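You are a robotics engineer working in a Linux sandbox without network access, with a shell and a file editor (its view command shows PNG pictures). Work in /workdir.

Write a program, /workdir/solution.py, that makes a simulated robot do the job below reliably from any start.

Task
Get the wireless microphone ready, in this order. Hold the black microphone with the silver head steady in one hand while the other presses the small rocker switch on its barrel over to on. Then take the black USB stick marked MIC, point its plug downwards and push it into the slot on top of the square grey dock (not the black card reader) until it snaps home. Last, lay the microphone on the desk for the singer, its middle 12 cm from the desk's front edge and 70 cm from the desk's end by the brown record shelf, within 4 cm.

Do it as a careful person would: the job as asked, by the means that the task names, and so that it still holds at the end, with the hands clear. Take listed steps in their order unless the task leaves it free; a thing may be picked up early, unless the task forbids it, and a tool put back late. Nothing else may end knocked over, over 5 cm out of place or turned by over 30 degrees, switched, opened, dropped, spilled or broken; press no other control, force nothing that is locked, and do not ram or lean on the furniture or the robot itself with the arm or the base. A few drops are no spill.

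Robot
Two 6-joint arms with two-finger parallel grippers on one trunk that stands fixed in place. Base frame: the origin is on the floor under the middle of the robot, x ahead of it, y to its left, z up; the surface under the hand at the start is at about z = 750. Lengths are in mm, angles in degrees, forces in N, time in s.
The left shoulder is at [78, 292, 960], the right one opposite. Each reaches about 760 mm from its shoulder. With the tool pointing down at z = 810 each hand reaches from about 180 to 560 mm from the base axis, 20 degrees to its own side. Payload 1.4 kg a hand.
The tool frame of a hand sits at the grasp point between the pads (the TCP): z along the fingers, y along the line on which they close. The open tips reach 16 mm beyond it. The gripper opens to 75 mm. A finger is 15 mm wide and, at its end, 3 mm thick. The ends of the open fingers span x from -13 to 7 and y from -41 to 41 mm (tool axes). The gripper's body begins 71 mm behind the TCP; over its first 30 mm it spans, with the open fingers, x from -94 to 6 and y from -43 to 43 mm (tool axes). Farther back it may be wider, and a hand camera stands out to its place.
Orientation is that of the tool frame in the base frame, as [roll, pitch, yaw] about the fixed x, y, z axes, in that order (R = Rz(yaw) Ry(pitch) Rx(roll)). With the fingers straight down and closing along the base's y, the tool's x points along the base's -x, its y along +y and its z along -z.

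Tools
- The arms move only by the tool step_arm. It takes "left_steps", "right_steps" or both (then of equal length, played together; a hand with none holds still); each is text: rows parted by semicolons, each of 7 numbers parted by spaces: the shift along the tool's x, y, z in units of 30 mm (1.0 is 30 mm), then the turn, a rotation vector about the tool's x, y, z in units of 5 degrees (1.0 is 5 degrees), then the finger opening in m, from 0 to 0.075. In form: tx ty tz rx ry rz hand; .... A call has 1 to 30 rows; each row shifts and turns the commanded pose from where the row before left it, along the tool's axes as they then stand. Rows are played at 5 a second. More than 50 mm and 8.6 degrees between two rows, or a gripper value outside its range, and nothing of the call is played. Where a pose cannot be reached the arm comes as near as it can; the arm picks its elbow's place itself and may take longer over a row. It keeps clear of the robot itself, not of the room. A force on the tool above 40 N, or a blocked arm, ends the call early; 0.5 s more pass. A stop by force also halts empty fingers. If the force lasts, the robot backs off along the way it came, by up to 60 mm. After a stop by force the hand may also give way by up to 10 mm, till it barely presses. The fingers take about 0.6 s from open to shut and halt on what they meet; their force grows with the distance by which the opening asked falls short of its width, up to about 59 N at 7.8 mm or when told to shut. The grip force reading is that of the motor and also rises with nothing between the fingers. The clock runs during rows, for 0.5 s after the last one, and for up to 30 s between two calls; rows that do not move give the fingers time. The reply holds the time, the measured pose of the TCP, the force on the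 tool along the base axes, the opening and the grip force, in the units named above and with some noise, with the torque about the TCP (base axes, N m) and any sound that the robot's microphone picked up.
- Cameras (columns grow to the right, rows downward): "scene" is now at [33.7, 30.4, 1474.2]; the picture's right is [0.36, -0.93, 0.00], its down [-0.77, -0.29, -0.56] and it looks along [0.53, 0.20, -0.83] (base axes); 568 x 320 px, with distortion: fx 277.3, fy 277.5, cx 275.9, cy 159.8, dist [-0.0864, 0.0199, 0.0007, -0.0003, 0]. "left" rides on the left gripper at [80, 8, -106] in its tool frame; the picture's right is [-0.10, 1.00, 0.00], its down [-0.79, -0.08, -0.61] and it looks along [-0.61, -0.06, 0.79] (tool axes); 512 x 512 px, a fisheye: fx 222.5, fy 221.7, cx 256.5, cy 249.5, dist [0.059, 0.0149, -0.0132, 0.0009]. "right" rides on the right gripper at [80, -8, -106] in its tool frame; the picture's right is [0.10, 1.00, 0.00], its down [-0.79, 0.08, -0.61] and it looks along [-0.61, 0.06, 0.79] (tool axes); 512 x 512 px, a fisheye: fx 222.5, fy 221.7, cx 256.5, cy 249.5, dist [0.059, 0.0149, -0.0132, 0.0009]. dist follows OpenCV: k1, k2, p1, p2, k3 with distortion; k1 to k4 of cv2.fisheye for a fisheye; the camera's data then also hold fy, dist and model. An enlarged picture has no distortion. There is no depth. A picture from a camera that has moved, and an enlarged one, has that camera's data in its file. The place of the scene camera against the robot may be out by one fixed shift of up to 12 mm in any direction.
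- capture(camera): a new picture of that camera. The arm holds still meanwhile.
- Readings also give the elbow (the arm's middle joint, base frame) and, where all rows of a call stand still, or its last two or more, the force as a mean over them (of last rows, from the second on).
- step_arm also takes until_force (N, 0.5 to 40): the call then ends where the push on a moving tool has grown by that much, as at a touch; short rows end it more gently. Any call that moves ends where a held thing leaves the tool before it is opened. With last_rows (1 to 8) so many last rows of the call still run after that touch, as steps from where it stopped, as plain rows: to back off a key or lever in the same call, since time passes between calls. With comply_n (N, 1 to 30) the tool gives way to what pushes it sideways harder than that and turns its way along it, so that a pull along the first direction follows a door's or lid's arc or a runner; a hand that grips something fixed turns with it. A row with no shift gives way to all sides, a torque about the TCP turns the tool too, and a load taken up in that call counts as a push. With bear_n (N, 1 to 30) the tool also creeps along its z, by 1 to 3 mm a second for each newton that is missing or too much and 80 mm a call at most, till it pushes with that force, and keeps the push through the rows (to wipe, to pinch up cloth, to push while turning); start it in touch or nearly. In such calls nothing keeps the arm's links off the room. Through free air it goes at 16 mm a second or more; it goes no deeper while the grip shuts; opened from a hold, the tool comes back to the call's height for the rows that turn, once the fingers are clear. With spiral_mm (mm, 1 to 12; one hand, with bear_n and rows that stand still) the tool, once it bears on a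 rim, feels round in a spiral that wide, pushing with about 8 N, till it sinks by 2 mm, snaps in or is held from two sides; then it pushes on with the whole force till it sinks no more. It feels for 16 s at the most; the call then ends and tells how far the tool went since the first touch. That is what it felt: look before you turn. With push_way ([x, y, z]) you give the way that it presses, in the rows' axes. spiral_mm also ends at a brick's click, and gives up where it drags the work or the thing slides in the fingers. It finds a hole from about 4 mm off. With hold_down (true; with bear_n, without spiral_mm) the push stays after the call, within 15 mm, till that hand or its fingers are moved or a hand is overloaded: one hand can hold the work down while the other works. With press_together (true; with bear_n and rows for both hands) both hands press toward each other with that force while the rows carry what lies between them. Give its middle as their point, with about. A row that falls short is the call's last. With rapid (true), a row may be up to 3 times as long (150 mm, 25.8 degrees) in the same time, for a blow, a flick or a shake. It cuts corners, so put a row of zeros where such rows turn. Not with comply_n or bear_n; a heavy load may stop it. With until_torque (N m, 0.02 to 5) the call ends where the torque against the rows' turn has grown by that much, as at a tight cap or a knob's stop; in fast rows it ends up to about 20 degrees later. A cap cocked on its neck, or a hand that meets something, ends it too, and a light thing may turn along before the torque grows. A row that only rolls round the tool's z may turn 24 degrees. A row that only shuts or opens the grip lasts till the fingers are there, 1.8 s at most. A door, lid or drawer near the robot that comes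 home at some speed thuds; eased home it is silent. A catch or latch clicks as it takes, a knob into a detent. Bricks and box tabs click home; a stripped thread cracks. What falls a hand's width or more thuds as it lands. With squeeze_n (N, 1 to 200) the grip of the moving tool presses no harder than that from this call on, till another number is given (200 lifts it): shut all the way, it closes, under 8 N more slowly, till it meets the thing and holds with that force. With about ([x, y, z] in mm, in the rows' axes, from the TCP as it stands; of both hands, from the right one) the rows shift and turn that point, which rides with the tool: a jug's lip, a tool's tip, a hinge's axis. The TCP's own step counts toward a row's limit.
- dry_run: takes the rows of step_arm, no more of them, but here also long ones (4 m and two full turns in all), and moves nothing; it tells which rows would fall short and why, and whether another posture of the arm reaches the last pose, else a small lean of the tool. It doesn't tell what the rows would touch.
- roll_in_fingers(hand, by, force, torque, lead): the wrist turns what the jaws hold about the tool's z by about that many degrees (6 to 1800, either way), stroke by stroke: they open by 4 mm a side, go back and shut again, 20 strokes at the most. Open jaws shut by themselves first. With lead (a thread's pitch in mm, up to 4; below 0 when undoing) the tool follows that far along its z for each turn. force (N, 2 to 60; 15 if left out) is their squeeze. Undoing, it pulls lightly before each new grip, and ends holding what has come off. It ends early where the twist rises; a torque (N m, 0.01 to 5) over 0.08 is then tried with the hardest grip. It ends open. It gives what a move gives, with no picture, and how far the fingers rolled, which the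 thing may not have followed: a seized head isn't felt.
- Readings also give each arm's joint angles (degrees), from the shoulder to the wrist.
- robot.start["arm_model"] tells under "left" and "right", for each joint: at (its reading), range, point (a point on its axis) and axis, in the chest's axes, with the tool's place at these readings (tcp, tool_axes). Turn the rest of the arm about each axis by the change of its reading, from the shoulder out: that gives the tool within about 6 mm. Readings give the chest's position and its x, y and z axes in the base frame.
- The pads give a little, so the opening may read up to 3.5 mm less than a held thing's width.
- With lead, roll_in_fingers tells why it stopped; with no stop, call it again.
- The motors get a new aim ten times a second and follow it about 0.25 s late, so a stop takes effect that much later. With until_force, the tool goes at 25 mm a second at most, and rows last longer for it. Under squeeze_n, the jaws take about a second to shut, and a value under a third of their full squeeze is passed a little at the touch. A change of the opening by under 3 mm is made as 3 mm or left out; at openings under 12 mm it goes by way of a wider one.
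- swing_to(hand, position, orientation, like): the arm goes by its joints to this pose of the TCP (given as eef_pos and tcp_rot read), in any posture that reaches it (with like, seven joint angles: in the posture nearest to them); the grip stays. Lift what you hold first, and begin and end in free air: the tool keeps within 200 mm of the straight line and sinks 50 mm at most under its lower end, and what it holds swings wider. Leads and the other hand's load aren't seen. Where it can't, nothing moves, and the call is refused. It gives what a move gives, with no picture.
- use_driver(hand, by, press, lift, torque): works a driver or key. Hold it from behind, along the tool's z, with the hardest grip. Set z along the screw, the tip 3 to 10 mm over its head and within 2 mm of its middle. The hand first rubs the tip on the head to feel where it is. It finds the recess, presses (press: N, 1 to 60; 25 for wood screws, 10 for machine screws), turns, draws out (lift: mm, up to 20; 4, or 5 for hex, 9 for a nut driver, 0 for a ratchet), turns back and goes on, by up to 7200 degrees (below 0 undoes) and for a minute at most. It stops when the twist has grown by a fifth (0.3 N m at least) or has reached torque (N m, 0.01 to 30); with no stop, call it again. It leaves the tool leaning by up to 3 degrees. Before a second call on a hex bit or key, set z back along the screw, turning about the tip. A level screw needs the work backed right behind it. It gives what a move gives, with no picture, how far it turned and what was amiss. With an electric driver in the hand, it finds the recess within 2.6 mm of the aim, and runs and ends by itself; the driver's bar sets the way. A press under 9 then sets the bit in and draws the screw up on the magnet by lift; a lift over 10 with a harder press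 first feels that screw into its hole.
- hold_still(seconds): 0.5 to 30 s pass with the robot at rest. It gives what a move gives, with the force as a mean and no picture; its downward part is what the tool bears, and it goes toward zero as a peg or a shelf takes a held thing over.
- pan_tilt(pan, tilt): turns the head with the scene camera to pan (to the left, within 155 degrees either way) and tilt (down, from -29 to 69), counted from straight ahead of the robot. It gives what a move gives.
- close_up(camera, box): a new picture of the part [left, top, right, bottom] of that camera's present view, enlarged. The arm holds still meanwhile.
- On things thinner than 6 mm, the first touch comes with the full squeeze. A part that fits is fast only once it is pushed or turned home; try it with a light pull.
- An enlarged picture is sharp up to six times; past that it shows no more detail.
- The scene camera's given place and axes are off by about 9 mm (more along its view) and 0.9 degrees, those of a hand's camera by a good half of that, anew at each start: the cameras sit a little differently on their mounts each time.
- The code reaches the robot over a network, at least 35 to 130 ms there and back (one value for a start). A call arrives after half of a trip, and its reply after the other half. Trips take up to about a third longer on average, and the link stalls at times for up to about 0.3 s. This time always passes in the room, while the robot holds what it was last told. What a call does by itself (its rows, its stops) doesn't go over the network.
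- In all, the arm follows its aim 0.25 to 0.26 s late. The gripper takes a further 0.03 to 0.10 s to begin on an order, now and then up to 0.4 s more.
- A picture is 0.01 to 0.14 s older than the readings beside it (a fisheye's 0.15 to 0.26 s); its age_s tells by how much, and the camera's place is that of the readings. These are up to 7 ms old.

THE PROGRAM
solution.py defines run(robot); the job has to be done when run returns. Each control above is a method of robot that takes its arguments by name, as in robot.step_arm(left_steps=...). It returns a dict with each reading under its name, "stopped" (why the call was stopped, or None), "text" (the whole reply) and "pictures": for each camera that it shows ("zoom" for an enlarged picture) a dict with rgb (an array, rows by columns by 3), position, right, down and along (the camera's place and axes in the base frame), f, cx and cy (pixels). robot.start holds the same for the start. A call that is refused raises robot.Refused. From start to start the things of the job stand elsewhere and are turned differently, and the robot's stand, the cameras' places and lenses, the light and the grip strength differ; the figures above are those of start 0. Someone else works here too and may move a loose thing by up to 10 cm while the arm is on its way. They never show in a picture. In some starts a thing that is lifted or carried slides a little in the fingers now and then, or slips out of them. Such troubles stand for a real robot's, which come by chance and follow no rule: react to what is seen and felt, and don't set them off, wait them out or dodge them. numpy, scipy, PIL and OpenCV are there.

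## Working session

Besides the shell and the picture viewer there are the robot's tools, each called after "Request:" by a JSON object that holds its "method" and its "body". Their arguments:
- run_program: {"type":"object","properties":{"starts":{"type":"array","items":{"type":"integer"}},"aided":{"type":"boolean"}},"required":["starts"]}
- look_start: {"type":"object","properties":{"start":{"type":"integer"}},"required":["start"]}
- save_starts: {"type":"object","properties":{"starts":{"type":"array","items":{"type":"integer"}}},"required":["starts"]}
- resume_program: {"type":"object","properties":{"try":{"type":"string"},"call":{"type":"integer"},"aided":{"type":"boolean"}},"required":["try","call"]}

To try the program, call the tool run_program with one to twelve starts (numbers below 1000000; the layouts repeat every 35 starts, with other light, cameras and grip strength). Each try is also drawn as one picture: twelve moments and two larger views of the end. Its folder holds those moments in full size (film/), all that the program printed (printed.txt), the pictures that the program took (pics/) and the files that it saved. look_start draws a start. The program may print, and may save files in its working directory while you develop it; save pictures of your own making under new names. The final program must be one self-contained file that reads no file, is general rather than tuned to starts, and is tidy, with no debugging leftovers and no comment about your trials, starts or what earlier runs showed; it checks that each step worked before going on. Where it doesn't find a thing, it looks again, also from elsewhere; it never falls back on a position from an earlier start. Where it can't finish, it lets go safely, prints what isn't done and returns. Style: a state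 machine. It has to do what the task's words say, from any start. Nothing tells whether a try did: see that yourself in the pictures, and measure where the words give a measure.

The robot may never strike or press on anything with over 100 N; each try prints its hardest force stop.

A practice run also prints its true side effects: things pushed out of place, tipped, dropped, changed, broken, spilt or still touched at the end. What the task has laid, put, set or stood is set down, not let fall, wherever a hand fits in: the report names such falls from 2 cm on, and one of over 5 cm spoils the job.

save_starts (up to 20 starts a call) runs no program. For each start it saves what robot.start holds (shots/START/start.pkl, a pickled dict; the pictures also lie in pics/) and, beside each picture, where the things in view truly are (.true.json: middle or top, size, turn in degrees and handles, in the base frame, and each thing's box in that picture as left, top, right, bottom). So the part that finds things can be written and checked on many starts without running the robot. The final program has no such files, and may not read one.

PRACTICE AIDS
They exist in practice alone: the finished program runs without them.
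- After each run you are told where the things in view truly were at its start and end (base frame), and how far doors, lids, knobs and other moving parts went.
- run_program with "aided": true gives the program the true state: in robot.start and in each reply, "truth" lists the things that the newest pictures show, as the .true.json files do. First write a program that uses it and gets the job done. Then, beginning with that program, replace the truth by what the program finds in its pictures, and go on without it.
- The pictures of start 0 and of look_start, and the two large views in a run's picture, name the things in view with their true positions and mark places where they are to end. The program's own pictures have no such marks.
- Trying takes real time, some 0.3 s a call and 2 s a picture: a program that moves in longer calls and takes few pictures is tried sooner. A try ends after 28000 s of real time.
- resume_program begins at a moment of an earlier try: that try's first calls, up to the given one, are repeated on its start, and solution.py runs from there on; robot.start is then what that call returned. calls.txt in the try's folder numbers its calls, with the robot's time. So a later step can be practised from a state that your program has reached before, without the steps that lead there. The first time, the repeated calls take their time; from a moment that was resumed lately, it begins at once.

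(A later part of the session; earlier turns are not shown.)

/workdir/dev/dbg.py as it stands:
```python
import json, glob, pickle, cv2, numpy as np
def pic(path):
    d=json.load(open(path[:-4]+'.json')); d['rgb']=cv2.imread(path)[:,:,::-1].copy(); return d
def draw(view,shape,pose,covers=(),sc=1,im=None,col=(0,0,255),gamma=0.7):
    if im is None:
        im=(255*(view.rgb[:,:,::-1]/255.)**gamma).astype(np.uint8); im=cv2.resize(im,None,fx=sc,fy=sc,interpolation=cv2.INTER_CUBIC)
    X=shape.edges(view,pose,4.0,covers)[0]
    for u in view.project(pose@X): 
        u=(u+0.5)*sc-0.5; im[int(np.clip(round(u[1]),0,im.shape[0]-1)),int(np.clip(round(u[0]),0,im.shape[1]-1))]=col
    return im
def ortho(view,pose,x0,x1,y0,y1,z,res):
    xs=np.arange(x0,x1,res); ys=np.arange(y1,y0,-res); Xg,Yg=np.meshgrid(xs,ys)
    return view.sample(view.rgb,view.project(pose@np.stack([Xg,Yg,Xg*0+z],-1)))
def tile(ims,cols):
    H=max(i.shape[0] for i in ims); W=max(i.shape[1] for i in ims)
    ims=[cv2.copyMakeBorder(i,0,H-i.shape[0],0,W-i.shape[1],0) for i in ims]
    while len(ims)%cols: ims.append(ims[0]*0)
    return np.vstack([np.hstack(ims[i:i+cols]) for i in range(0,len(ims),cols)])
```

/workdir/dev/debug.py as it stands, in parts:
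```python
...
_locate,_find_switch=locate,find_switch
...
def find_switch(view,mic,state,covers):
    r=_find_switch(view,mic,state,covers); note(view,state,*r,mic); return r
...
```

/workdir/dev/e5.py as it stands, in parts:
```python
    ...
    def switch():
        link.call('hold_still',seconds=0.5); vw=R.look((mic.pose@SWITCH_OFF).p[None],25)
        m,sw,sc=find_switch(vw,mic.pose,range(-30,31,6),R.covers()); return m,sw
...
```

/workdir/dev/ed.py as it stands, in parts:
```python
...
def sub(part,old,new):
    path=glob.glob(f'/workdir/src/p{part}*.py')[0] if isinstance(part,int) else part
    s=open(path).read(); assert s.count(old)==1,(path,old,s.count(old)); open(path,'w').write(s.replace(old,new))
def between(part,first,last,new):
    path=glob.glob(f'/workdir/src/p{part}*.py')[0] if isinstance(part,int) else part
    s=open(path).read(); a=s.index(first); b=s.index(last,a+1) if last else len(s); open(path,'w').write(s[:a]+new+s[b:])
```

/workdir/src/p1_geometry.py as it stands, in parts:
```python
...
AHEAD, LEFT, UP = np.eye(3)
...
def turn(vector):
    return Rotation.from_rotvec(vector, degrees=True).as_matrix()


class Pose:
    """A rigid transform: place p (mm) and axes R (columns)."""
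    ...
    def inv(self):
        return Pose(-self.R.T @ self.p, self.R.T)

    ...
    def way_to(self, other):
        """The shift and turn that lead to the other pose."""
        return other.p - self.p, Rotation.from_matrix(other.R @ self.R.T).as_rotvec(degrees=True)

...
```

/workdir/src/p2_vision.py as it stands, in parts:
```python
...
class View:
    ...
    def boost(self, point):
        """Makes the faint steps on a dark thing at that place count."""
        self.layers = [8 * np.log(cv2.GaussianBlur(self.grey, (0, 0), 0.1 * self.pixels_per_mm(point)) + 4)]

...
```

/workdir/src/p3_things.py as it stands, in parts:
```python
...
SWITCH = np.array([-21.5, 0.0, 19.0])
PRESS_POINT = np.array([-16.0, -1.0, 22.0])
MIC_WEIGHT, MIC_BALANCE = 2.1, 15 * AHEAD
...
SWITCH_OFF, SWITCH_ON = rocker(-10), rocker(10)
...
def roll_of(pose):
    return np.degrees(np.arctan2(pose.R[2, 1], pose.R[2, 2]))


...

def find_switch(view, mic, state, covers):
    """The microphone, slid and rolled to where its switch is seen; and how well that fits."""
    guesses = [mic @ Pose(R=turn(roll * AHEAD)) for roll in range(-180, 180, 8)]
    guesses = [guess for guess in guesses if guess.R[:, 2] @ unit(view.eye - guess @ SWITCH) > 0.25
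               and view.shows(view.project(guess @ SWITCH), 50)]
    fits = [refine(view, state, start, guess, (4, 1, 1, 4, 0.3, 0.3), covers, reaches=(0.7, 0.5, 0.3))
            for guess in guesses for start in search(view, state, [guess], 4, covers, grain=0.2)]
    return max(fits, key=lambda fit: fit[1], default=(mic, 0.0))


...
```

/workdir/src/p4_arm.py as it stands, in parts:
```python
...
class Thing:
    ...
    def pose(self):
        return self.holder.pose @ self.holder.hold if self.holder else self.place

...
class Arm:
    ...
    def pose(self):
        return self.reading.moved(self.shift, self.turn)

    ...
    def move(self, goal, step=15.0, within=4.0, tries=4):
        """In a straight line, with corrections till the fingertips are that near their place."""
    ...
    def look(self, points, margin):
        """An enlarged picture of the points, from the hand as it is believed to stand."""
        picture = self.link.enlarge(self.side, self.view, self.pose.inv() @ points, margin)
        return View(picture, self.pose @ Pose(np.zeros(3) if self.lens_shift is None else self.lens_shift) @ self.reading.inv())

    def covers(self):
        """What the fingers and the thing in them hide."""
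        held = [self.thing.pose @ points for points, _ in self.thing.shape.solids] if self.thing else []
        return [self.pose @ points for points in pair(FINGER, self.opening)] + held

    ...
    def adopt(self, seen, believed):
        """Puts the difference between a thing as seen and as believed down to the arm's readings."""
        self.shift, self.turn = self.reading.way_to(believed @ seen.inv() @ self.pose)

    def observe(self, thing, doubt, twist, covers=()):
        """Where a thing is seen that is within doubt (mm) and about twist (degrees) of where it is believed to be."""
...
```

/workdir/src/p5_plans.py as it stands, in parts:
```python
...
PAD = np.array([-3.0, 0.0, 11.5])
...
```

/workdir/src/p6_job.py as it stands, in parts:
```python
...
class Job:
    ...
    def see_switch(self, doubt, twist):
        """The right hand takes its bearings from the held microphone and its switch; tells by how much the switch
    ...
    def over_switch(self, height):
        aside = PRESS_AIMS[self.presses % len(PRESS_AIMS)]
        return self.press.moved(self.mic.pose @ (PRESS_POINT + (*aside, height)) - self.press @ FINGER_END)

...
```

```bash
cd /workdir && cat src/p6*
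```

```text
# ---------------------------------------------------------------- the job

HEAD_POSES = (3, 54), (-10, 50), (14, 58)
PRESS_AIMS = (0, 0), (0, -4), (-3, 0), (0, 5)  # along and across the switch
MOST_SETBACKS = 12


class Job:
    """The state machine: each state is a method that does its step, checks it and names the next state."""

    def __init__(self, robot):
        self.link = Link(robot)
        self.left, self.right = Arm(self.link, "left"), Arm(self.link, "right")
        self.mic = Thing("microphone", MIC, MIC_BODY)
        self.stick = Thing("MIC stick", STICK, STICK_BODY)
        self.dock = Thing("dock", DOCK, DOCK_BODY)
        self.desk = self.clutter = self.right_grip = self.press = self.corner = None
        self.switched = self.plugged = self.laid = False
        self.setbacks = self.blind_looks = self.presses = self.entries = self.layings = 0
        self.laying_bias = np.zeros(3)

    # ---- helpers

    def obstacles(self, *but):
        """All that is in the way, but for these things and arms and what the arms hold."""
        but += tuple(arm.thing for arm in but if isinstance(arm, Arm))
        parts = [part for part in (self.mic, self.stick, self.dock, self.left, self.right) if part not in but]
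        return sum((part.balls() for part in parts), self.clutter or Balls())

    def park(self, arm):
        if arm.reading.gap_to(PARKED[arm.side])[0] > 20:
            arm.travel(PARKED[arm.side].moved(arm.shift, arm.turn), self.obstacles(arm))

    def find(self, thing, finder, whole, places, margin):
        best = 0.45
        for place in places:
            pose, score = finder(View(self.link.enlarge("scene", whole, place[None], margin)), place)
            say("find", thing.name, place, round(score, 2), pose and (pose.p, round(bearing(pose.R[:, 0])), round(roll_of(pose))))
            if score > best:
                thing.place, best = pose, score
            if best > 0.6:
                break
        if best == 0.45:
            self.blind_looks += 1
            raise Setback(f"the {thing.name} is not in sight")

    def pick(self, arm, thing, grip, opening, widths, height=30):
        goal = thing.pose @ grip
        arm.asked_opening = opening
        arm.travel(goal.moved((height + 45) * UP), self.obstacles(arm))
        arm.sight(thing, 50, 4)
        arm.move(goal.moved(height * UP), tries=2)
        arm.sight(thing, 12, 1)
        arm.move(goal.moved(18 * UP), step=10, tries=2)
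        arm.touch_down(goal)
        say("touched", arm.shift, arm.turn, arm.pose @ TIP - goal @ TIP)
        arm.fingers(0)
        if not widths[0] < arm.opening < widths[1]:
            raise Setback(f"the {arm.side} hand has missed the {thing.name}")
        arm.take(thing)

    def set_down(self, arm, place, opening):
        """The desk takes the weight before the fingers open, and they open a little at first: round things roll."""
        goal = place @ arm.grip.inv()
        arm.move(goal.moved(10 * UP), step=6, tries=2)
        arm.move(goal, step=3, within=3, tries=2)
        resting = arm.joints(goal)
        arm.send([tool_at(arm.side, resting + share * (arm.lead + arm.burden(resting))) for share in np.linspace(1, 0, 5)])
        arm.way[:] = arm.lead[:] = 0
        arm.thing.place = place
        arm.release(arm.opening + 4)
        arm.fingers(opening)
        arm.move(arm.pose.moved(70 * UP), within=15)

    def see_switch(self, doubt, twist):
        """The right hand takes its bearings from the held microphone and its switch; tells by how much the switch
        looks more on than off."""
        left, right, mic = self.left, self.right, self.mic
        right.sight(mic, doubt, twist)
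        view = right.look((mic.pose @ (SWITCH - 8 * UP))[None], 30)
        view.boost(mic.pose @ SWITCH)
        (off, off_fit), (on, on_fit) = (find_switch(view, mic.pose, state, right.covers()) for state in (SWITCH_OFF, SWITCH_ON))
        if max(on_fit, off_fit) < 0.55:
            return 0.0
        seen = on if on_fit > off_fit else off
        left.hold = left.hold @ Pose(R=turn(roll_of(mic.pose.inv() @ seen) * AHEAD))
        right.shift += mic.pose @ SWITCH - seen @ SWITCH
        return on_fit - off_fit

    def over_switch(self, height):
        aside = PRESS_AIMS[self.presses % len(PRESS_AIMS)]
        return self.press.moved(self.mic.pose @ (PRESS_POINT + (*aside, height)) - self.press @ FINGER_END)

    def plug_in_dock(self):
        return self.dock.pose.inv() @ (self.stick.pose @ PLUG)

    def bear_down(self, steps):
        """Leads the stick through poses on the dock, each with a push into it."""
        right = self.right
        push = right.push(right.hold @ PLUG, -self.dock.pose.R[:, 2])
        right.follow([right.joints(self.dock.pose @ stick @ right.hold.inv()) for stick, _ in steps], [force * push for _, force in steps])
        say("plug", self.plug_in_dock(), SEATED.way_to(self.dock.pose.inv() @ self.stick.pose)[1], right.shift)

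    def see_plug(self):
        """Where the plug is against the slot."""
        self.right.sight(self.dock, 8, 1)
        say("seen", self.plug_in_dock())
        return self.plug_in_dock()

    # ---- states

    def clear_hands(self):
        for arm in (self.right, self.left):
            if arm.pose.p[2] < DESK + 200:
                arm.move(arm.pose.moved((-30, 0, 70)), within=20)
            self.park(arm)
        return self.survey

    def survey(self):
        pan, tilt = HEAD_POSES[self.blind_looks % len(HEAD_POSES)]
        self.link.call("pan_tilt", pan=pan, tilt=tilt)
        self.link.call("hold_still", seconds=0.6)
        whole = View(self.link.call("capture", camera="scene")["pictures"]["scene"])
        desk = Desk(whole, self.desk and self.desk.corner)
        if not self.right.thing:
            self.find(self.mic, find_mic, whole, desk.spots(180, 34, 3), 100)
        if not self.plugged:
            self.find(self.dock, find_dock, whole, desk.spots(66, 66, 5, grey=True), 70)
        if self.right.thing:
            return self.aim_stick
        if not self.plugged:
            self.find(self.stick, find_stick, whole, desk.spots(50, 18, 8), 40)
        self.desk, self.clutter = desk, desk.clutter(self.mic.balls() + self.dock.balls() + self.stick.balls())
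        say("goal", desk.corner @ SINGERS_PLACE)
        if self.plugged:
            return self.check_place
        return self.take_stick if self.switched else self.gauge_cameras

    def gauge_cameras(self):
        for arm in (self.right, self.left):
            if arm.lens_shift is None:
                spot = self.desk.corner @ SINGERS_PLACE
                side = heading(bearing(SHOULDERS[arm.side] - spot))
                arm.asked_opening = 66
                arm.travel(leaning(-UP, side, 10, TIP, spot + 80 * side + 80 * UP), self.obstacles(arm))
                arm.gauge_camera()
                self.park(arm)
        return self.take_mic

    def take_mic(self):
        left, mic, obstacles = self.left, self.mic, self.obstacles(self.mic, self.left)
        grips = [(room_for("left", 60, obstacles, mic.pose @ mic_grip(lean)), lean) for lean in (45, 30, 15, 0)]
        room, lean = max(grips, key=lambda item: min(item[0], 10) + item[1] / 30)
        say("mic grips", grips)
        if room < 0:
            raise Setback("the left hand does not reach the microphone")
        self.pick(left, mic, mic_grip(lean), 60, (27, 37), 65)
        left.move(lifted(mic.place) @ left.grip.inv(), step=6, tries=3)
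        return self.lay_mic if self.plugged else self.offer_mic

    def offer_mic(self):
        left, right = self.left, self.right
        offered, self.press = plan_press(self.mic.place, left.hold, self.desk, self.obstacles(left, right))
        left.move(offered @ left.hold.inv(), step=12, tries=3)
        left.relax()
        right.asked_opening = 0
        right.travel(self.press.moved(60 * UP), self.obstacles(right))
        right.sight(self.mic, 70, 5)
        self.switched = self.see_switch(25, 3) > 0.1
        return self.return_mic if self.switched else self.press_switch

    def press_switch(self):
        left, right = self.left, self.right
        for doubt, height in ((20, 25), (10, 9)):
            right.move(self.over_switch(height), step=6, tries=3)
            self.see_switch(doubt, doubt / 8)
        right.trim(FINGER_END, self.over_switch(6) @ FINGER_END, 1.2, tries=4)
        say("tip", self.mic.pose.inv() @ (right.pose @ FINGER_END) - PRESS_POINT)
        self.link.sounds = ""
        right.follow([right.joints(self.over_switch(height)) for height in (4, 2, 0, -1)])
        holding, touching = joints_for("left", left.aim), joints_for("right", right.aim)

        def squeeze(*pushes):
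            """Both hands share the push. It goes into the switch and toward its end, which both help to tip it."""
            forces = [self.mic.pose.R @ (along, 0, -into) for into, along in pushes]
            self.link.play({right: [tool_at("right", touching + right.push(FINGER_END, force)) for force in forces],
                            left: [tool_at("left", holding - left.push(left.hold @ PRESS_POINT, force)) for force in forces]})

        for push in (0.7, 0.2), (1.2, 0.7), (1.6, 1.3), (2.0, 1.9), (2.5, 2.4):
            squeeze(push, push)
            say("contact", push, "click" in self.link.sounds, right.observe(self.mic, 12, 4, right.covers()).inv() @ (right.pose @ TIP))
            if "click" in self.link.sounds:
                break
        tr(self, f"pressed {push}", "right")
        squeeze(np.divide(push, 2), (0, 0))
        right.move(self.over_switch(40), step=8, tries=2)
        self.switched = self.see_switch(25, 7) > (-0.08 if "click" in self.link.sounds else 0.1)
        self.presses += 1
        if not self.switched and self.presses % len(PRESS_AIMS) == 0:
            raise Setback("the switch has not gone over")
        return self.return_mic if self.switched else self.press_switch

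    def return_mic(self):
        left, right = self.left, self.right
        right.move(right.pose.moved(50 * UP), within=15)
        right.forget_bearings()
        self.park(right)
        self.put_back(left)
        return self.survey

    def put_back(self, arm):
        place = plan_rest(arm.thing, self.obstacles(arm))
        raised = (lifted(place) if arm.thing is self.mic else place).moved(12 * UP)
        arm.move(arm.pose.moved(12 * UP), step=6, tries=1)
        arm.travel(raised @ arm.grip.inv(), self.obstacles(arm))
        self.set_down(arm, place, 60 if arm.thing is self.mic else 40)
        self.park(arm)

    def take_stick(self):
        stick, obstacles = self.stick, self.obstacles(self.stick, self.left, self.right)
        up = round(roll_of(stick.pose) / 90) * 90
        up = 180 if up == -180 else up
        widths = (4, 12) if up % 180 else (14, 22)
        _, side, lean = plan_insertion(self.dock.pose, obstacles, up)[0]
        self.right_grip = tail_grip(side, lean)
        taker, grip = (self.right, desk_grip(up, 1, STEEP - 90, -5)) if side == up else (self.left, desk_grip(up, -1, 5, 4))
        say("insertion", _, side, lean, "room", room_for(taker.side, 40, obstacles, stick.pose @ grip))
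        if room_for(taker.side, 40, obstacles, stick.pose @ grip) > 8:
            self.pick(taker, stick, grip, 40, widths)
            taker.move(taker.pose.moved(30 * UP), step=10, within=8)
            return self.aim_stick if taker is self.right else self.hand_over
        moves = []
        for arm in (self.left, self.right):
            for camera in (-1, 1):
                room, hold = max(((room_for(arm.side, 40, obstacles, stick.pose @ hold) - lean / 9, hold) for lean in (0, 15, 30)
                                  for hold in [desk_grip(up, camera, lean, -6)]), key=lambda item: item[0])
                if room > 0:
                    merit, pose = plan_move(stick.pose, arm.side, hold, (taker.side, grip), self.desk, obstacles)
                    moves.append((min(room, merit), arm, hold, pose))
        if not moves:
            raise Setback("neither hand reaches the MIC stick")
        _, arm, hold, pose = max(moves, key=lambda move: move[0])
        say("move stick", _, arm.side, stick.pose.way_to(pose))
        self.pick(arm, stick, hold, 40, widths)
        arm.move(arm.pose.moved(15 * UP), step=8, within=6)
        arm.travel(pose.moved(15 * UP) @ arm.grip.inv(), self.obstacles(arm))
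        self.set_down(arm, pose, 40)
        self.park(arm)
        return self.survey

    def hand_over(self):
        """The left hand's camera, which has the desk behind both, guides the right hand onto the stick."""
        left, right, stick = self.left, self.right, self.stick
        offered = plan_handover(left.hold.inv(), self.right_grip, self.desk, self.obstacles(left, right))
        left.forget_bearings()
        left.travel(offered @ left.hold.inv(), self.obstacles(left))
        left.relax()
        left.gauge_hold(6)
        right.asked_opening = 54
        goal = stick.pose @ self.right_grip
        right.travel(goal.moved(-70 * goal.R[:, 2]), self.obstacles(right))
        for doubt, back in ((40, 32), (12, 6), (6, 0)):
            left.guide(right, doubt)
            right.move(goal.moved(-back * goal.R[:, 2]), step=8, within=2.5, tries=3)
        right.fingers(0)
        if right.opening < 4:
            raise Setback("the right hand has missed the MIC stick")
        right.take(stick)
        left.release(40)
        left.move(left.pose.moved(-60 * left.pose.R[:, 2]), within=15)
        self.park(left)
        return self.aim_stick

    def aim_stick(self):
        right, dock = self.right, self.dock
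        right.gauge_hold(10)
        right.travel(dock.pose @ SEATED.moved(67 * UP) @ right.hold.inv(), self.obstacles(right))
        right.sight(dock, 50, 5)
        right.move(dock.pose @ SEATED.moved(37 * UP) @ right.hold.inv(), step=8, tries=2)
        right.sight(dock, 12, 1.5)
        right.gauge_hold(6)
        return self.enter_slot

    def enter_slot(self):
        """A corner of the tilted plug is drawn over the dock till it drops into the slot."""
        right, dock = self.right, self.dock
        corners = plan_corners(dock.pose, right.hold, self.obstacles(right, dock))
        corner = self.corner = corners[self.entries // 2 % len(corners)]
        say("corners", *corners)
        self.entries += 1
        start = corner * (-4, -3, 0)
        right.move(dock.pose @ entering(corner, 1, start + 9 * UP) @ right.hold.inv(), step=5, within=3, tries=2)
        right.gauge_hold(3)
        if np.linalg.norm((self.see_plug() - start)[:2]) > 2:
            right.move(dock.pose @ entering(corner, 1, start + 7 * UP) @ right.hold.inv(), step=3, tries=1)
            self.see_plug()
        self.bear_down([(entering(corner, 1, start + height * UP), force) for height, force in ((5, 0), (3, 0), (2, 0.1), (1, 0.5), (0, 0.8))])
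        for drag in range(5):
            plug = self.see_plug()
            if plug[2] < 0.3:
                return self.straighten
            if drag == 4 or (plug * corner).max() > 4.5:
                return self.withdraw_plug
            pull = (corner * (2 + 2 * drag) + np.clip(-plug, -6, 6) * (1, 1, 0)) * (0.2 if plug[2] > 2.6 else 1)
            self.bear_down([(entering(corner, 1, plug + share * pull - 2.5 * UP), 1 + 0.1 * drag) for share in (0.4, 0.7, 0.85, 1)])

    def withdraw_plug(self):
        right = self.right
        right.move(right.pose.moved(-(12 - self.plug_in_dock()[2]) * self.stick.pose.R[:, 0]), step=3, tries=3)
        if self.entries % 6 == 0:
            raise Setback("the plug does not go into the slot")
        right.sight(self.dock, 15, 2)
        return self.enter_slot

    def straighten(self):
        """The corner is kept against the slot's walls while the stick comes upright and sinks."""
        place = self.plug_in_dock()
        for shares in np.linspace(11 / 12, 0, 12).reshape(3, 4):
            place[2] = self.plug_in_dock()[2] - 1
            self.bear_down([(entering(self.corner, share, place + 3 * share * self.corner), 1.3) for share in shares])
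        self.bear_down([(entering(self.corner, 0, self.plug_in_dock()), force) for force in (2, 2.5, 3)])
        self.right.sight(self.dock, 12, 2)
        say("upright", self.plug_in_dock())
        return self.push_home if self.plug_in_dock()[2] < -2 else self.withdraw_plug

    def push_home(self):
        """Each push rises and falls within one call, so that the soft arm is never left straining."""
        self.link.sounds = ""
        upright = entering(self.corner, 0, self.plug_in_dock())
        for peak in (10, 12, 14, 15):
            self.bear_down([(upright, 2 + share * (peak - 2)) for share in (0.25, 0.5, 0.7, 0.85, 1, 1, 0.7, 0.4, 0.15, 0)])
            if "snap" in self.link.sounds:
                break
        self.bear_down([(entering(self.corner, 0, self.plug_in_dock()), force) for force in (1, 0.5)])
        return self.leave_stick if "snap" in self.link.sounds else self.withdraw_plug

    def leave_stick(self):
        right = self.right
        right.relax()
        self.plugged, self.stick.place = True, self.dock.pose @ SEATED
        right.release(36)
        right.move(right.pose.moved(-25 * right.pose.R[:, 2] + 45 * UP), step=8, within=15)
        right.forget_bearings()
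        self.park(right)
        return self.survey

    def check_place(self):
        miss = (self.desk.corner @ SINGERS_PLACE - self.mic.pose.p) * [1, 1, 0]
        say("miss", miss)
        self.laid = self.layings > 0 and np.linalg.norm(miss) < 10 + 5 * self.layings
        if self.laid or self.layings > 4:
            return None
        if self.layings and np.linalg.norm(miss) < 40:
            self.laying_bias += 0.7 * miss
        return self.take_mic

    def lay_mic(self):
        left, obstacles = self.left, self.obstacles(self.left)
        place = plan_laying(self.mic.place, left.grip, self.desk.corner @ SINGERS_PLACE + self.laying_bias, self.desk, obstacles)
        left.travel(lifted(place) @ left.grip.inv(), obstacles)
        self.set_down(left, place, 60)
        self.layings += 1
        self.park(left)
        return self.survey

    def recover(self):
        """Frees the hands, but for a stick in the right one, which waits low over the desk; then looks again."""
        left, right = self.left, self.right
        for arm in (right, left):
            if arm.thing and arm.opening < 3:
                arm.release(0)
            if not arm.thing:
                arm.lead[:] = 0
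                if arm.pose.p[2] < DESK + 200:
                    if arm.opening > 3:
                        arm.fingers(max(arm.asked_opening, min(arm.opening + 25, 75)))
                    arm.move(arm.pose.moved(-30 * arm.pose.R[:, 2] + 35 * UP), within=20, tries=2)
                arm.forget_bearings()
                self.park(arm)
        if left.thing:
            self.put_back(left)
        if right.thing:
            side = heading(bearing(SHOULDERS["right"] - self.desk.corner @ WAITING_PLACE))
            right.move(right.pose.moved(30 * UP), within=20)
            right.travel(leaning(-UP, side, 25, right.hold @ PLUG, self.desk.corner @ WAITING_PLACE), self.obstacles(right))
            right.forget_bearings()
        return self.survey if self.setbacks <= MOST_SETBACKS else self.give_up

    def give_up(self):
        right = self.right
        if right.thing:
            right.move(right.pose.moved((DESK + 3 - (self.stick.pose @ PLUG)[2]) * UP), step=5, tries=2)
            right.release(40)
            right.move(right.pose.moved(70 * UP), within=20)
            self.park(right)
        return None


def run(robot):
    job = Job(robot)
    state = job.clear_hands
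    while state and job.setbacks < MOST_SETBACKS + 4:
        try:
            state = state()
        except Setback as setback:
            print(f"{state.__name__}: {setback}")
            job.setbacks += 1
            state = job.recover
    for done, step in ((job.switched, "switch the microphone on"), (job.plugged, "plug the MIC stick into the dock"),
                       (job.laid, "lay the microphone at the singer's place")):
        print("done:" if done else "NOT done:", step)
```

```bash
cd /workdir && cat dev/build.sh dev/debug.py dev/brief.sh dev/ed.py dev/snap.py dev/sheet.py dev/few.py dev/e16.py dev/e17.py dev/lib.py dev/t22.py
```

```text
#!/bin/bash
# build.sh [experiment.py] -> solution.py with debug hooks;  build.sh final -> tidy program; build.sh resume RUN N [experiment.py]
cd /workdir
if [ "$1" = final ]; then cat src/p*.py | grep -vE '^\s*(say|tr|peek)\(' > solution.py
elif [ "$1" = resume ]; then R=$(ls -d /workdir/runs/$2*|head -1); (cat src/p*.py ${4:+dev/$4}; echo "RESUME='$R/snap$3.pkl'"; cat dev/debug.py) > solution.py; basename $R; grep "== snap $3 " $R/log.txt
else cat src/p*.py ${1:+dev/$1} dev/debug.py > solution.py; fi
python3 -m py_compile solution.py


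# ================================================================ debug hooks (dev only)
import pickle, time
np.set_printoptions(precision=1, suppress=True, linewidth=200)
FITS, SHEET = [], []
def _name(shape): return {id(S.solids[0]):n for S,n in ((MIC,'mic'),(STICK,'stick'),(DOCK,'dock'),(SWITCH_OFF,'off'),(SWITCH_ON,'on'))}.get(id(shape.solids[0]),'other')
def _pic(v): return dict(rgb=v.rgb,position=v.eye,right=v.axes[0],down=v.axes[1],along=v.axes[2],f=v.focal[0],cx=v.centre[0],cy=v.centre[1])
def note(view,shape,pose,score,guess=None,covers=(),spread=None,radius=None):
    im=(255*(view.rgb[:,:,::-1]/255.)**0.7).astype(np.uint8)
    for u in view.project(pose@shape.edges(view,pose,4.0,covers)[0]):
        if view.shows(u): im[int(round(u[1])),int(round(u[0]))]=(0,0,255)
    cv2.putText(im,f'{len(FITS)} {_name(shape)} {score:.2f} t{LINK[0].readings["t"]:.0f}',(4,20),0,0.7,(255,255,0),2)
    cv2.imwrite(f'fit{len(FITS):02d}.png',im)
    g=guess or pose
    FITS.append(dict(name=_name(shape),pic=_pic(view),pose=(pose.p,pose.R),guess=(g.p,g.R),covers=list(covers),spread=spread,radius=radius,score=score,t=LINK[0].readings['t'],readings={k:v for k,v in LINK[0].readings.items() if k not in('pictures','truth','arm_model')}))
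    if guess is not None: LOG.write(f'   fit {len(FITS)-1} {_name(shape)} {score:.2f} {guess.way_to(pose)[0]} {guess.way_to(pose)[1]}\n')
LOG=open('log.txt','w',buffering=1); LINK=[None]
_locate,_find_switch=locate,find_switch
def locate(view,shape,guess,spread,radius,covers=(),**k):
    pose,score=_locate(view,shape,guess,spread,radius,covers,**k)
    if view.rgb.shape[0]==512: note(view,shape,pose,score,guess,covers,spread,radius)
    return pose,score
def find_switch(view,mic,state,covers):
    r=_find_switch(view,mic,state,covers); note(view,state,*r,mic); return r
_call=Link.call
def _logged(self,control,**a):
    LINK[0]=self; r=_call(self,control,**a); self.count=getattr(self,'count',0)+1
    if 'truth' in r: self.truth={**getattr(self,'truth',{}),**{t['name']:t for t in r['truth']}}
    seen=self.__dict__.setdefault('seen',{})
    for t in r.get('truth',()):
        if t['name'] in('wireless microphone','microphone receiver','usb dock') and np.linalg.norm(np.array(t['centre'])-seen.get(t['name'],0))>(4 if t['name']=='usb dock' else 8):
            seen[t['name']]=np.array(t['centre']); LOG.write(f"   T {t['name'].split()[-1]} {[int(x) for x in t['centre']]} yaw {t['yaw']} tilt {t.get('tilt')}\n")
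    if 'left_eef_pos' in r and control!='hold_still':
        std=('eef_pos','tcp_rot','ft_force','moment','_opening','finger_force','joint angles','elbow','chest','head pan','joints allow','mean force')
        extra=[l for l in r['text'].split('\n') if not any(k in l[:30] for k in std) and not l.startswith('t:')]
        h='left' if 'left_steps' in a else 'right'; o={k:v for k,v in a.items() if 'steps' not in k}
        LOG.write(f"{self.count} {r['t']:.1f} {h[0]} n{a.get(h+'_steps','').count(';')+1} {o or ''} {r[h+'_eef_pos']} {r[h+'_tcp_rot']} F{r[h+'_ft_force']} o{r[h+'_opening']}/{r[h+'_finger_force']} {extra or ''}\n")
    return r
Link.call=_logged
def tr(job,tag,cam='left'):
    link=job.link
    if 'truth' not in link.robot.start: return
    link.call('capture',camera=cam); t=link.truth; m,s=t['wireless microphone'],t.get('microphone switch'); a=s['axis']; p=job.mic.pose
    say(tag,'true',m['centre'],'tilt',m['tilt'],'roll',round(np.degrees(np.arcsin(a[2]/np.linalg.norm(a)))),'yaw',round(bearing(a))-90,'sw',s['centre'],s['now'],'| believed',p.p,'pitch',round(np.degrees(np.arcsin(p.R[2,0]))),'roll',round(roll_of(p)),'yaw',round(bearing(p.R[:,0])),'sw',p@SWITCH)
peek=note
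def say(*a): LOG.write('# '+' '.join(str(x) for x in a)+'\n')
_G=globals(); SNAPS=[0]
class _P(pickle.Pickler):
    def persistent_id(self,o):
        if o is self.robot: return 'robot'
        if isinstance(o,(type,Shape,Balls)):
            for k,v in _G.items():
                if v is o and k[0]!='_' and k not in('Rotation',): return k
class _U(pickle.Unpickler):
    def persistent_load(self,k): return self.robot if k=='robot' else _G[k]
def _wrap(name):
    f=getattr(Job,name)
    def g(self):
        if not (RESUME and SNAPS[0]==0):
            with open(f'snap{SNAPS[0]}.pkl','wb') as fh: p=_P(fh); p.robot=self.link.robot; p.dump((self,name))
        LOG.write(f'== snap {SNAPS[0]} {name} call {getattr(self.link,"count",0)} t {self.link.readings["t"]}\n'); SNAPS[0]+=1
        try: return f(self)
        except Setback as e: LOG.write(f'!! {name}: {e}\n'); raise
    g.__name__=name; setattr(Job,name,g)
RESUME=globals().get('RESUME')
if 'Job' in _G:
    _names=[n for n in Job.__dict__ if n[0]!='_']
    for _n in _names[_names.index('clear_hands'):]:
        if Job.__dict__[_n].__code__.co_argcount==1: _wrap(_n)
    if RESUME:
        def _init(self,robot):
            with open(RESUME,'rb') as fh: u=_U(fh); u.robot=robot; job,name=u.load()
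            self.__dict__.update(job.__dict__); self.link.readings=robot.start if 'left_eef_pos' in robot.start else self.link.readings; LINK[0]=self.link
            self.clear_hands=lambda: (self.__dict__.pop('clear_hands'),getattr(self,globals().get('GOTO') or name))[1]
        Job.__init__=_init
_run=run
def run(robot):
    try: _run(robot)
    finally: pickle.dump(FITS,open('fits.pkl','wb'))
#!/bin/bash
# brief.sh RUN: states with their weakest fits, setbacks and key notes
cd /workdir; for R in $(ls -d runs/$1*); do echo "--- $R"; python3 - $R <<'PY'
import sys,re
out=[];cur=None
for l in open(sys.argv[1]+'/log.txt'):
    l=re.sub(r'\s+',' ',l.strip()).replace('[ ','[').replace(' ]',']')
    if l.startswith('=='):
        w=l.split(); out.append(f'\n{w[2]}:{w[3]}@{w[5]}')
    elif l.startswith('fit'):
        w=l.split(); out.append(f' {w[1]}{w[2][:2]}{w[3][1:]}')
    elif l.startswith('!!'): out.append(' '+l[:150])
    elif l.startswith(('# insertion','# move','# miss','# upright','# pressed')): out.append(' <'+l[2:75]+'>')
    elif l.startswith('# find'): out.append(' f'+l.split(']')[1].split()[0])
print(''.join(out).replace('\n',' | '))
PY
done
import glob
def sub(part,old,new):
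    path=glob.glob(f'/workdir/src/p{part}*.py')[0] if isinstance(part,int) else part
    s=open(path).read(); assert s.count(old)==1,(path,old,s.count(old)); open(path,'w').write(s.replace(old,new))
def between(part,first,last,new):
    path=glob.glob(f'/workdir/src/p{part}*.py')[0] if isinstance(part,int) else part
    s=open(path).read(); a=s.index(first); b=s.index(last,a+1) if last else len(s); open(path,'w').write(s[:a]+new+s[b:])
import lib,pickle,glob
from lib import *
class _U(pickle.Unpickler):
    def persistent_load(self,k): return None if k=='robot' else getattr(lib,k)
def snap(run,n): return _U(open(sorted(glob.glob(f'/workdir/runs/{run}*'))[0]+f'/snap{n}.pkl','rb')).load()[0]
def readings(run,side):
    import re
    out={}
    for l in open(sorted(glob.glob(f'/workdir/runs/{run}*'))[0]+'/log.txt'):
        m=re.match(r'(\d+) \S+ '+side[0]+r' n\d+ .*?(\[.*?\]) (\[.*?\]) F(\[.*?\])',l)
        if m: out[int(m[1])]=(Pose(eval(m[2]),Rotation.from_euler('xyz',eval(m[3]),degrees=True).as_matrix()),eval(m[4]))
    return out
import sys,glob,cv2,numpy as np
from dbg import tile
run=sorted(glob.glob(f'/workdir/runs/{sys.argv[1]}*'))[0]; cols=int(sys.argv[2]); sc=float(sys.argv[3])
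fs=[f'{run}/fit{int(k):02d}.png' for k in sys.argv[4:]] or sorted(glob.glob(run+'/fit*.png'))
cv2.imwrite('/workdir/dev/v.png',tile([cv2.resize(cv2.imread(f),None,fx=sc,fy=sc,interpolation=cv2.INTER_AREA) for f in fs],cols))
MOST_SETBACKS=2
MOST_SETBACKS=1
def take_stick(self): return None
Job.take_stick=take_stick
def give_up(self): return None
MOST_SETBACKS=0
def return_mic(self): return None
def recover(self): return None
Job.return_mic=return_mic; Job.recover=recover
import glob,sys
for _f in sorted(glob.glob('/workdir/src/p*.py')): exec(compile(open(_f).read(),_f,'exec'))
np.set_printoptions(precision=1,suppress=True,linewidth=200)
from lib import *
from dbg import tile
import pickle
P=lambda t:Pose(*t)
F=pickle.load(open(sorted(glob.glob(f'/workdir/runs/{sys.argv[1]}*'))[0]+'/fits.pkl','rb')); ims=[]
for a in map(int,sys.argv[2:]):
    f=F[a]; v=View(f['pic']); g=P(f['guess']); sh={'stick':STICK,'mic':MIC,'dock':DOCK,'other':DOCK_CLOSE}[f['name']]
    p,s=locate(v,sh,g,f['spread'],f['radius'],f['covers']); print(a,round(f['score'],2),round(s,2),g.R.T@g.way_to(p)[0],g.R.T@g.way_to(p)[1])
    im=(255*(v.rgb[:,:,::-1]/255.)**0.6).astype(np.uint8)
    for u in v.project(p@sh.edges(v,p,3.0,f['covers'])[0]):
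        if v.shows(u): im[int(round(u[1])),int(round(u[0]))]=(0,0,255)
    ims.append(im)
cv2.imwrite('v.png',tile(ims,3))
```

```bash
cd /workdir && cat runs/050_start5/log.txt | sed -n '/snap 4/,$p' | cut -c1-220 | head -110
```

```text
== snap 4 offer_mic call 28 t 60.6
   T microphone [430, -26, 815] yaw -62.0 tilt 77
29 65.3 l n15  [421.5, 30.1, 795.8] [160.9, 55.1, 89.8] F[2.1, -1.0, -3.5] o31.6/50.0 
30 66.5 l n3  [421.8, 30.6, 795.7] [160.9, 55.1, 89.9] F[0.3, 0.4, -0.9] o31.6/50.5 
31 71.9 r n24  [424.8, -14.2, 903.1] [168.4, 12.5, -163.1] F[-3.7, -2.9, -1.2] o0.0/35.6 
   fit 4 mic 0.89 [-7.1  7.3  2.5] [-0.1  0.8  3.7]
   fit 5 mic 0.87 [-0.   0.7  0.4] [1.7 0.6 0.7]
   fit 6 off 0.89 [-0.1 -0.4 -0.6] [-2.7 10.8 -2.4]
   fit 7 on 0.29 [ 0.7 -0.2  0.6] [-1.7  6.8 -1.5]
== snap 5 press_switch call 36 t 76.5
37 80.7 r n8  [424.7, -3.3, 871.7] [166.5, 12.2, -159.3] F[-0.1, 0.4, 1.9] o0.0/35.9 
   fit 8 mic 0.87 [-1.1  2.1 -0. ] [0.8 0.4 0.8]
   fit 9 off 0.76 [-0.6 -0.2 -1.2] [-0.8  2.8 -0.6]
   fit 10 on 0.24 [-2.4  3.7 -1.6] [ 24.3 -97.1  22. ]
41 85.0 r n5  [424.7, -4.0, 856.7] [165.6, 12.1, -158.5] F[-0.2, 1.1, 1.5] o0.0/34.9 
   fit 11 mic 0.81 [ 1.7 -1.2  1.1] [-0.1 -0.1 -0.2]
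   fit 12 off 0.62 [0.9 3.1 1.2] [-6.  24.3 -5.5]
   fit 13 on 0.36 [ 2.5 -2.4  2.5] [-6.2 24.9 -5.6]
   T microphone [431, -21, 800] yaw -11.0 tilt 89
45 88.4 r n2  [429.0, -3.8, 838.1] [164.8, 11.9, -158.6] F[-1.9, -1.1, 3.6] o0.0/35.2 
46 89.4 r n2  [430.3, -4.8, 837.0] [164.7, 10.7, -158.5] F[-5.0, -2.5, 1.8] o0.0/35.1 
47 90.4 r n2  [436.3, -5.0, 837.8] [164.8, 10.7, -158.5] F[-5.5, -3.2, -0.2] o0.0/35.3 
48 91.4 r n2  [443.3, -0.8, 847.8] [164.7, 11.7, -158.5] F[-5.2, -2.0, 0.3] o0.0/35.1 
# tip [3.7 2.8 8. ]
49 93.2 r n6  [436.7, -0.0, 839.6] [165.5, 11.6, -159.1] F[6.4, 2.7, -0.9] o0.0/35.0 
50 94.2 l n2  [421.7, 33.6, 792.5] [161.5, 54.5, 90.8] F[-0.3, 0.0, -1.8] o31.6/50.2 
   fit 14 mic 0.63 [-3.4 -2.7 -6.9] [ 6.1  0.8 -3.7]
   fit 15 mic 0.80 [-1.9 -1.5 -8.2] [11.4  3.4  2.2]
# contact (0.7, 0.2) False [-19.5  -4.6  17.8]
53 97.9 l n2  [422.2, 33.7, 792.6] [161.3, 54.4, 90.8] F[-0.1, 0.1, -2.2] o31.6/49.7 
   fit 16 mic 0.65 [-3.9 -4.  -6.8] [ 6.9  1.1 -3.2]
   fit 17 mic 0.84 [-1.1 -3.3 -9.9] [11.2  3.3  1.6]
# contact (1.2, 0.7) False [-20.4  -6.4  19. ]
56 101.7 l n2  [422.5, 33.9, 792.7] [161.3, 54.5, 90.9] F[-0.3, -0.9, -3.2] o31.6/50.1 
   fit 18 mic 0.64 [-3.4 -5.5 -7.3] [ 7.3  1.3 -3.1]
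   fit 19 mic 0.83 [ -0.9  -4.9 -10.1] [11.6  3.4  1.4]
# contact (1.6, 1.3) False [-20.5  -6.5  18.8]
59 105.5 l n2  [422.7, 33.7, 793.1] [161.4, 54.6, 91.0] F[0.5, -0.4, -2.8] o31.6/50.4 
   fit 20 mic 0.67 [-2.9 -6.3 -7.8] [ 7.6  1.4 -2.6]
# contact (2.0, 1.9) False [-19.3  -5.   18.6]
62 108.3 l n2  [423.1, 33.7, 793.1] [161.0, 54.5, 90.5] F[-1.9, -1.5, -2.4] o31.6/49.9 
   fit 21 mic 0.63 [-3.8 -6.8 -7. ] [ 6.9  1.  -3.5]
   fit 22 mic 0.75 [-1.8 -6.2 -9.2] [10.6  2.8  0.3]
# contact (2.5, 2.4) False [-19.2  -4.3  18.2]
# pressed (2.5, 2.4) true [432.0, -24.0, 802.0] tilt 91 roll 3 yaw -73 sw [425.0, -3.0, 819.0] -9.7 | believed [440.9 -25.5 808.6] pitch 12 roll -27 yaw -75 sw [443.2   0.4 820.7]
66 112.2 l n2  [422.1, 31.6, 794.1] [161.0, 54.8, 90.2] F[-2.3, 1.1, -2.2] o31.6/50.7 
67 114.4 r n8  [454.0, 8.4, 879.2] [165.7, 11.7, -158.9] F[-5.1, -3.5, -1.1] o0.0/35.5 
   fit 23 mic 0.92 [  1.2  -3.4 -10.8] [12.8  3.7  2. ]
   fit 24 off 0.89 [-0.1  0.1 -0.3] [  7.3 -28.9   6.3]
   fit 25 on 0.39 [ 0.7  1.9 -0. ] [  8.3 -32.9   7.2]
== snap 6 press_switch call 70 t 115.5
71 119.9 r n10  [424.9, -19.6, 868.1] [152.4, 11.7, -159.8] F[5.9, 2.9, 0.1] o0.0/35.0 
   fit 26 mic 0.89 [ 1.6  1.2 -1.9] [-0.1 -0.  -0.1]
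   fit 27 off 0.76 [-1.1 -1.4 -1.4] [-1.5  5.8 -1.3]
   fit 28 on 0.24 [0.  1.1 0. ] [ 0.5 -1.8  0.4]
75 124.4 r n6  [430.0, -22.2, 849.8] [152.1, 12.0, -159.7] F[-1.5, -0.1, 1.9] o0.0/34.9 
   fit 29 mic 0.88 [-0.8  6.1 -1.2] [-0.4 -0.2 -0.3]
   fit 30 off 0.57 [-0.8 -1.4 -1.2] [ 0.2 -0.9  0.2]
   fit 31 on 0.31 [1.  1.6 1.2] [-5.8 23.1 -5.1]
79 128.1 r n2  [428.7, -20.2, 842.8] [152.0, 12.3, -159.6] F[0.7, -0.5, 1.4] o0.0/35.6 
80 129.1 r n2  [427.1, -18.6, 843.0] [152.0, 12.1, -159.5] F[-3.6, -2.3, -0.1] o0.0/35.1 
# tip [-0.4 -4.7  4.2]
81 130.8 r n6  [428.5, -19.7, 838.5] [152.6, 12.1, -160.0] F[-1.0, -0.5, 2.2] o0.0/34.9 
82 131.9 l n2  [422.9, 31.6, 794.6] [160.8, 54.9, 90.1] F[1.0, -0.5, -3.4] o31.6/49.9 
   fit 32 mic 0.86 [-1.1  3.9  0.4] [-0.4 -0.2 -0.3]
# contact (0.7, 0.2) False [-10.6 -10.1  15.2]
85 134.8 l n2  [422.3, 32.2, 793.8] [161.3, 54.8, 90.5] F[-0.1, 1.2, -2.9] o31.6/50.1 
   fit 33 mic 0.87 [-1.4  2.8  0.4] [-0.3 -0.2 -0.5]
# contact (1.2, 0.7) False [-10.6  -9.7  15.1]
88 137.6 l n2  [422.4, 32.7, 793.6] [161.3, 54.7, 90.6] F[1.3, -1.2, -2.4] o31.6/50.2 
   fit 34 mic 0.85 [-1.4  2.1 -0.6] [ 0.  -0.1 -0.7]
# contact (1.6, 1.3) False [ -9.5 -10.4  15.3]
91 140.6 l n2  [422.8, 33.3, 793.5] [161.3, 54.7, 90.7] F[0.6, -1.2, -1.9] o31.6/50.6 
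   fit 35 mic 0.85 [-1.7  2.  -1.6] [ 1.7  0.4 -0.1]
# contact (2.0, 1.9) False [-6.8 -9.7 14.3]
94 143.3 l n2  [423.1, 34.3, 793.3] [161.4, 54.7, 90.9] F[1.0, -2.5, -3.6] o31.6/49.8 
   fit 36 mic 0.80 [-1.6  2.  -3. ] [3.2 0.9 0.3]
# contact (2.5, 2.4) False [ -2.7 -10.4  13.9]
# pressed (2.5, 2.4) true [433.0, -23.0, 799.0] tilt 94 roll 3 yaw -72 sw [426.0, -4.0, 818.0] -10.0 | believed [441.  -24.8 808.8] pitch 12 roll -2 yaw -75 sw [435.4  -0.5 823. ]
98 146.2 l n2  [422.0, 32.6, 793.3] [161.5, 54.8, 90.7] F[-0.1, 0.6, -0.6] o31.6/50.7 
99 148.4 r n8  [426.6, -9.3, 874.4] [152.7, 11.8, -160.0] F[0.6, 0.8, -2.0] o0.0/35.7 
   fit 37 mic 0.88 [ 2.1 -3.   3.4] [3.6 1.1 0.9]
   fit 38 off 0.89 [-0.9 -1.2 -1.3] [ 0.1 -0.5  0.1]
   fit 39 on 0.27 [1.  2.3 0.9] [-7.8 30.9 -6.7]
== snap 7 press_switch call 102 t 149.5
103 153.0 r n5  [432.0, -18.1, 865.3] [148.9, 12.1, -160.0] F[-0.2, 0.9, 2.5] o0.0/35.6 
   fit 40 mic 0.90 [ 1.4  1.8 -1.4] [-0.  -0.1 -0.2]
   fit 41 off 0.82 [-0.8 -1.7 -1.2] [-0.1  0.2 -0. ]
   fit 42 on 0.24 [1.  1.5 1. ] [-7.7 30.5 -6.7]
107 157.4 r n6  [432.6, -20.9, 846.5] [149.0, 11.7, -160.1] F[-1.9, 0.3, 1.6] o0.0/35.0 
   fit 43 mic 0.90 [-0.6  6.8 -1.4] [-0.3 -0.1 -0.2]
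   fit 44 off 0.67 [-0.8 -1.3 -1.4] [-0.1  0.1  0. ]
   fit 45 on 0.41 [1.1 1.7 1.3] [-5.9 23.6 -5.2]
111 160.9 r n2  [432.5, -18.1, 836.5] [148.9, 12.1, -160.0] F[1.0, -1.3, 1.4] o0.0/35.3 
112 161.9 r n2  [430.0, -18.6, 837.2] [149.0, 11.3, -160.0] F[-7.1, -3.5, -0.7] o0.0/35.4 
113 162.9 r n2  [432.4, -13.9, 842.2] [148.9, 11.9, -159.8] F[-4.6, -3.7, 0.0] o0.0/35.9 
114 163.9 r n2  [431.8, -16.0, 842.2] [148.9, 11.6, -160.0] F[0.9, 1.3, 0.5] o0.0/35.7 
# tip [-2.8  0.1  6.6]
115 165.7 r n6  [431.7, -16.2, 837.5] [148.8, 11.7, -160.4] F[0.0, -0.1, 2.9] o0.0/35.5 
116 166.7 l n2  [420.4, 33.1, 792.0] [162.2, 54.5, 91.2] F[0.6, 0.2, -3.3] o31.6/50.1 
   fit 46 mic 0.90 [-1.1  3.3  1.6] [-0.5 -0.3 -0.8]
# contact (0.7, 0.2) False [-15.   -4.4  20.8]
119 169.5 l n2  [420.8, 33.9, 791.8] [162.3, 54.5, 91.3] F[0.8, -0.6, -2.6] o31.6/50.5 
   fit 47 mic 0.90 [-2.   2.7  0.6] [-0.1 -0.2 -0.7]
# contact (1.2, 0.7) False [-13.   -3.9  20. ]
122 172.3 l n2  [421.4, 33.7, 792.6] [161.8, 54.7, 91.1] F[1.8, -0.7, -3.0] o31.6/49.9 
   fit 48 mic 0.87 [-1.6  3.8 -1.4] [ 0.2 -0.1 -0.5]
# contact (1.6, 1.3) False [-9.2 -5.  15.8]
125 175.1 l n2  [420.8, 34.9, 791.5] [162.3, 54.4, 91.6] F[-0.2, -1.2, -2.8] o31.6/49.8 
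   fit 49 mic 0.86 [-2.1  3.1 -1.7] [ 0.4 -0.1 -1. ]
```

```bash
cd /workdir/dev && python3 sheet.py 050_start5 3 0.8 9 11 12 29 30 32
```

```text
(no output)
```

View /workdir/dev/v.png

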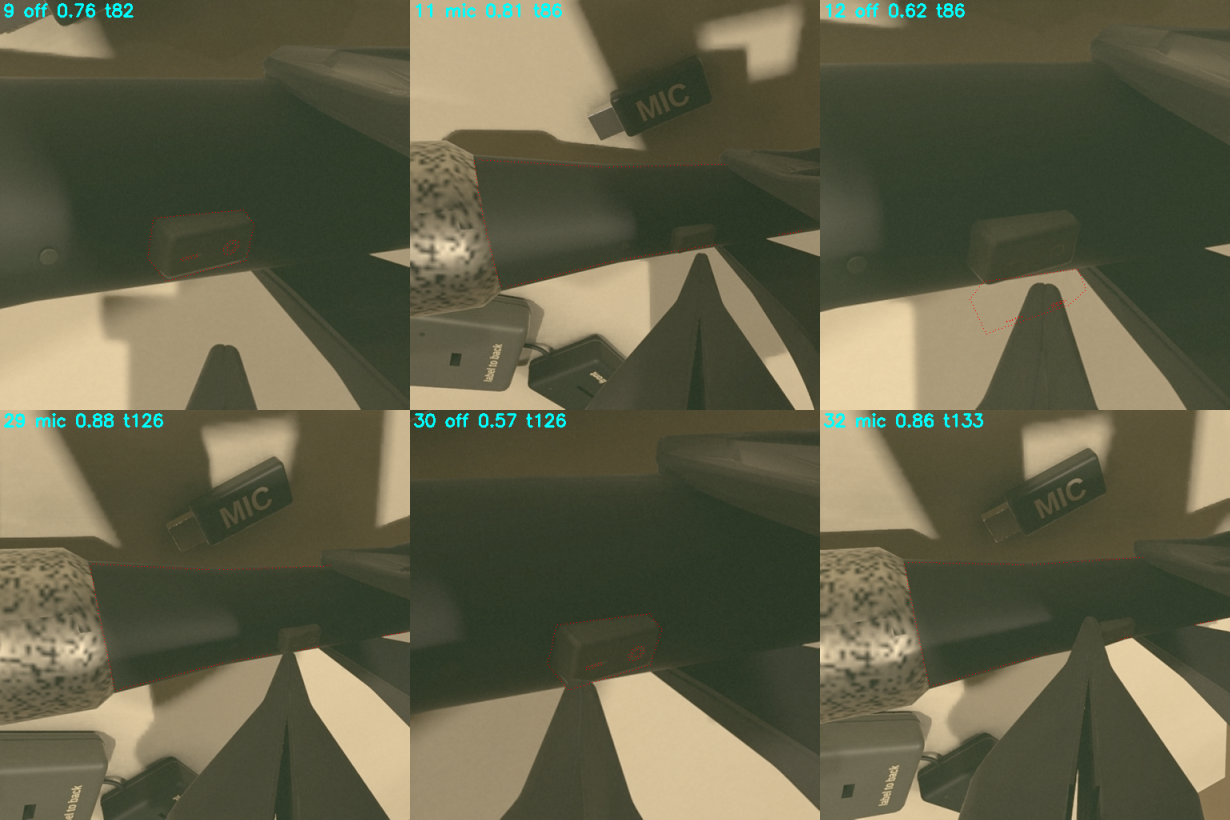

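```bash
cd /workdir/dev && cat > /tmp/ed1.py <<'EOF'
from ed import *
sub(3,'PRESS_POINT = np.array([-16.0, -1.0, 22.0])','PRESS_POINT = np.array([-17.0, -1.0, 22.0])')
sub(3,'''def find_switch(view, mic, state, covers):
    """The microphone, slid and rolled to where its switch is seen; and how well that fits."""
    guesses = [mic @ Pose(R=turn(roll * AHEAD)) for roll in range(-180, 180, 8)]''','''def find_switch(view, mic, state, covers, span):
    """The microphone, slid and rolled (by up to span) to where its switch is seen; and how well that fits."""
    guesses = [mic @ Pose(R=turn(roll * AHEAD)) for roll in range(-span, span + 1, 8)]''')
between(6,'    def see_switch(self','    def over_switch','''    def see_switch(self, doubt, twist, span):
        """The right hand takes its bearings from the held microphone, which can pivot in the pads, and from its switch.
        Tells by how much the switch looks more on than off."""
        left, right, mic = self.left, self.right, self.mic
        seen = right.observe(mic, doubt, twist, right.covers())
        left.hold = Pose(PAD, turn(mic.pose.way_to(seen)[1] @ left.pose.R * LEFT)) @ Pose(-PAD) @ left.hold
        right.adopt(seen, mic.pose)
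        view = right.look((mic.pose @ (SWITCH - 8 * UP))[None], 30)
        view.boost(mic.pose @ SWITCH)
        (off, off_fit), (on, on_fit) = (find_switch(view, mic.pose, state, right.covers(), span) for state in (SWITCH_OFF, SWITCH_ON))
        if max(on_fit, off_fit) < 0.55:
            return 0.0
        seen = on if on_fit > off_fit else off
        left.hold = left.hold @ Pose(R=turn(roll_of(mic.pose.inv() @ seen) * AHEAD))
        right.shift += mic.pose @ SWITCH - seen @ SWITCH
        return on_fit - off_fit

''')
sub(6,'self.see_switch(25, 3) > 0.1','self.see_switch(25, 3, 120) > 0.1')
sub(6,'''        for doubt, height in ((20, 25), (10, 9)):
            right.move(self.over_switch(height), step=6, tries=3)
            self.see_switch(doubt, doubt / 8)''','''        for doubt, height, span in ((20, 25, 24), (10, 9, 0)):
            right.move(self.over_switch(height), step=6, tries=3)
            self.see_switch(doubt, doubt / 8, span)''')
sub(6,'self.see_switch(25, 7) >','self.see_switch(25, 7, 24) >')
sub(6,'PRESS_AIMS = (0, 0), (0, -4), (-3, 0), (0, 5)','PRESS_AIMS = (0, 0), (-2, -2), (2, 0), (-1, 3)')
sub('/workdir/dev/debug.py','''def find_switch(view,mic,state,covers):
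    r=_find_switch(view,mic,state,covers);''','''def find_switch(view,mic,state,covers,span):
    r=_find_switch(view,mic,state,covers,span);''')
EOF
PYTHONPATH=. python3 /tmp/ed1.py && cd .. && dev/build.sh resume 050_start5 4 e17.py
```

```text
050_start5
== snap 4 offer_mic call 28 t 60.6
```

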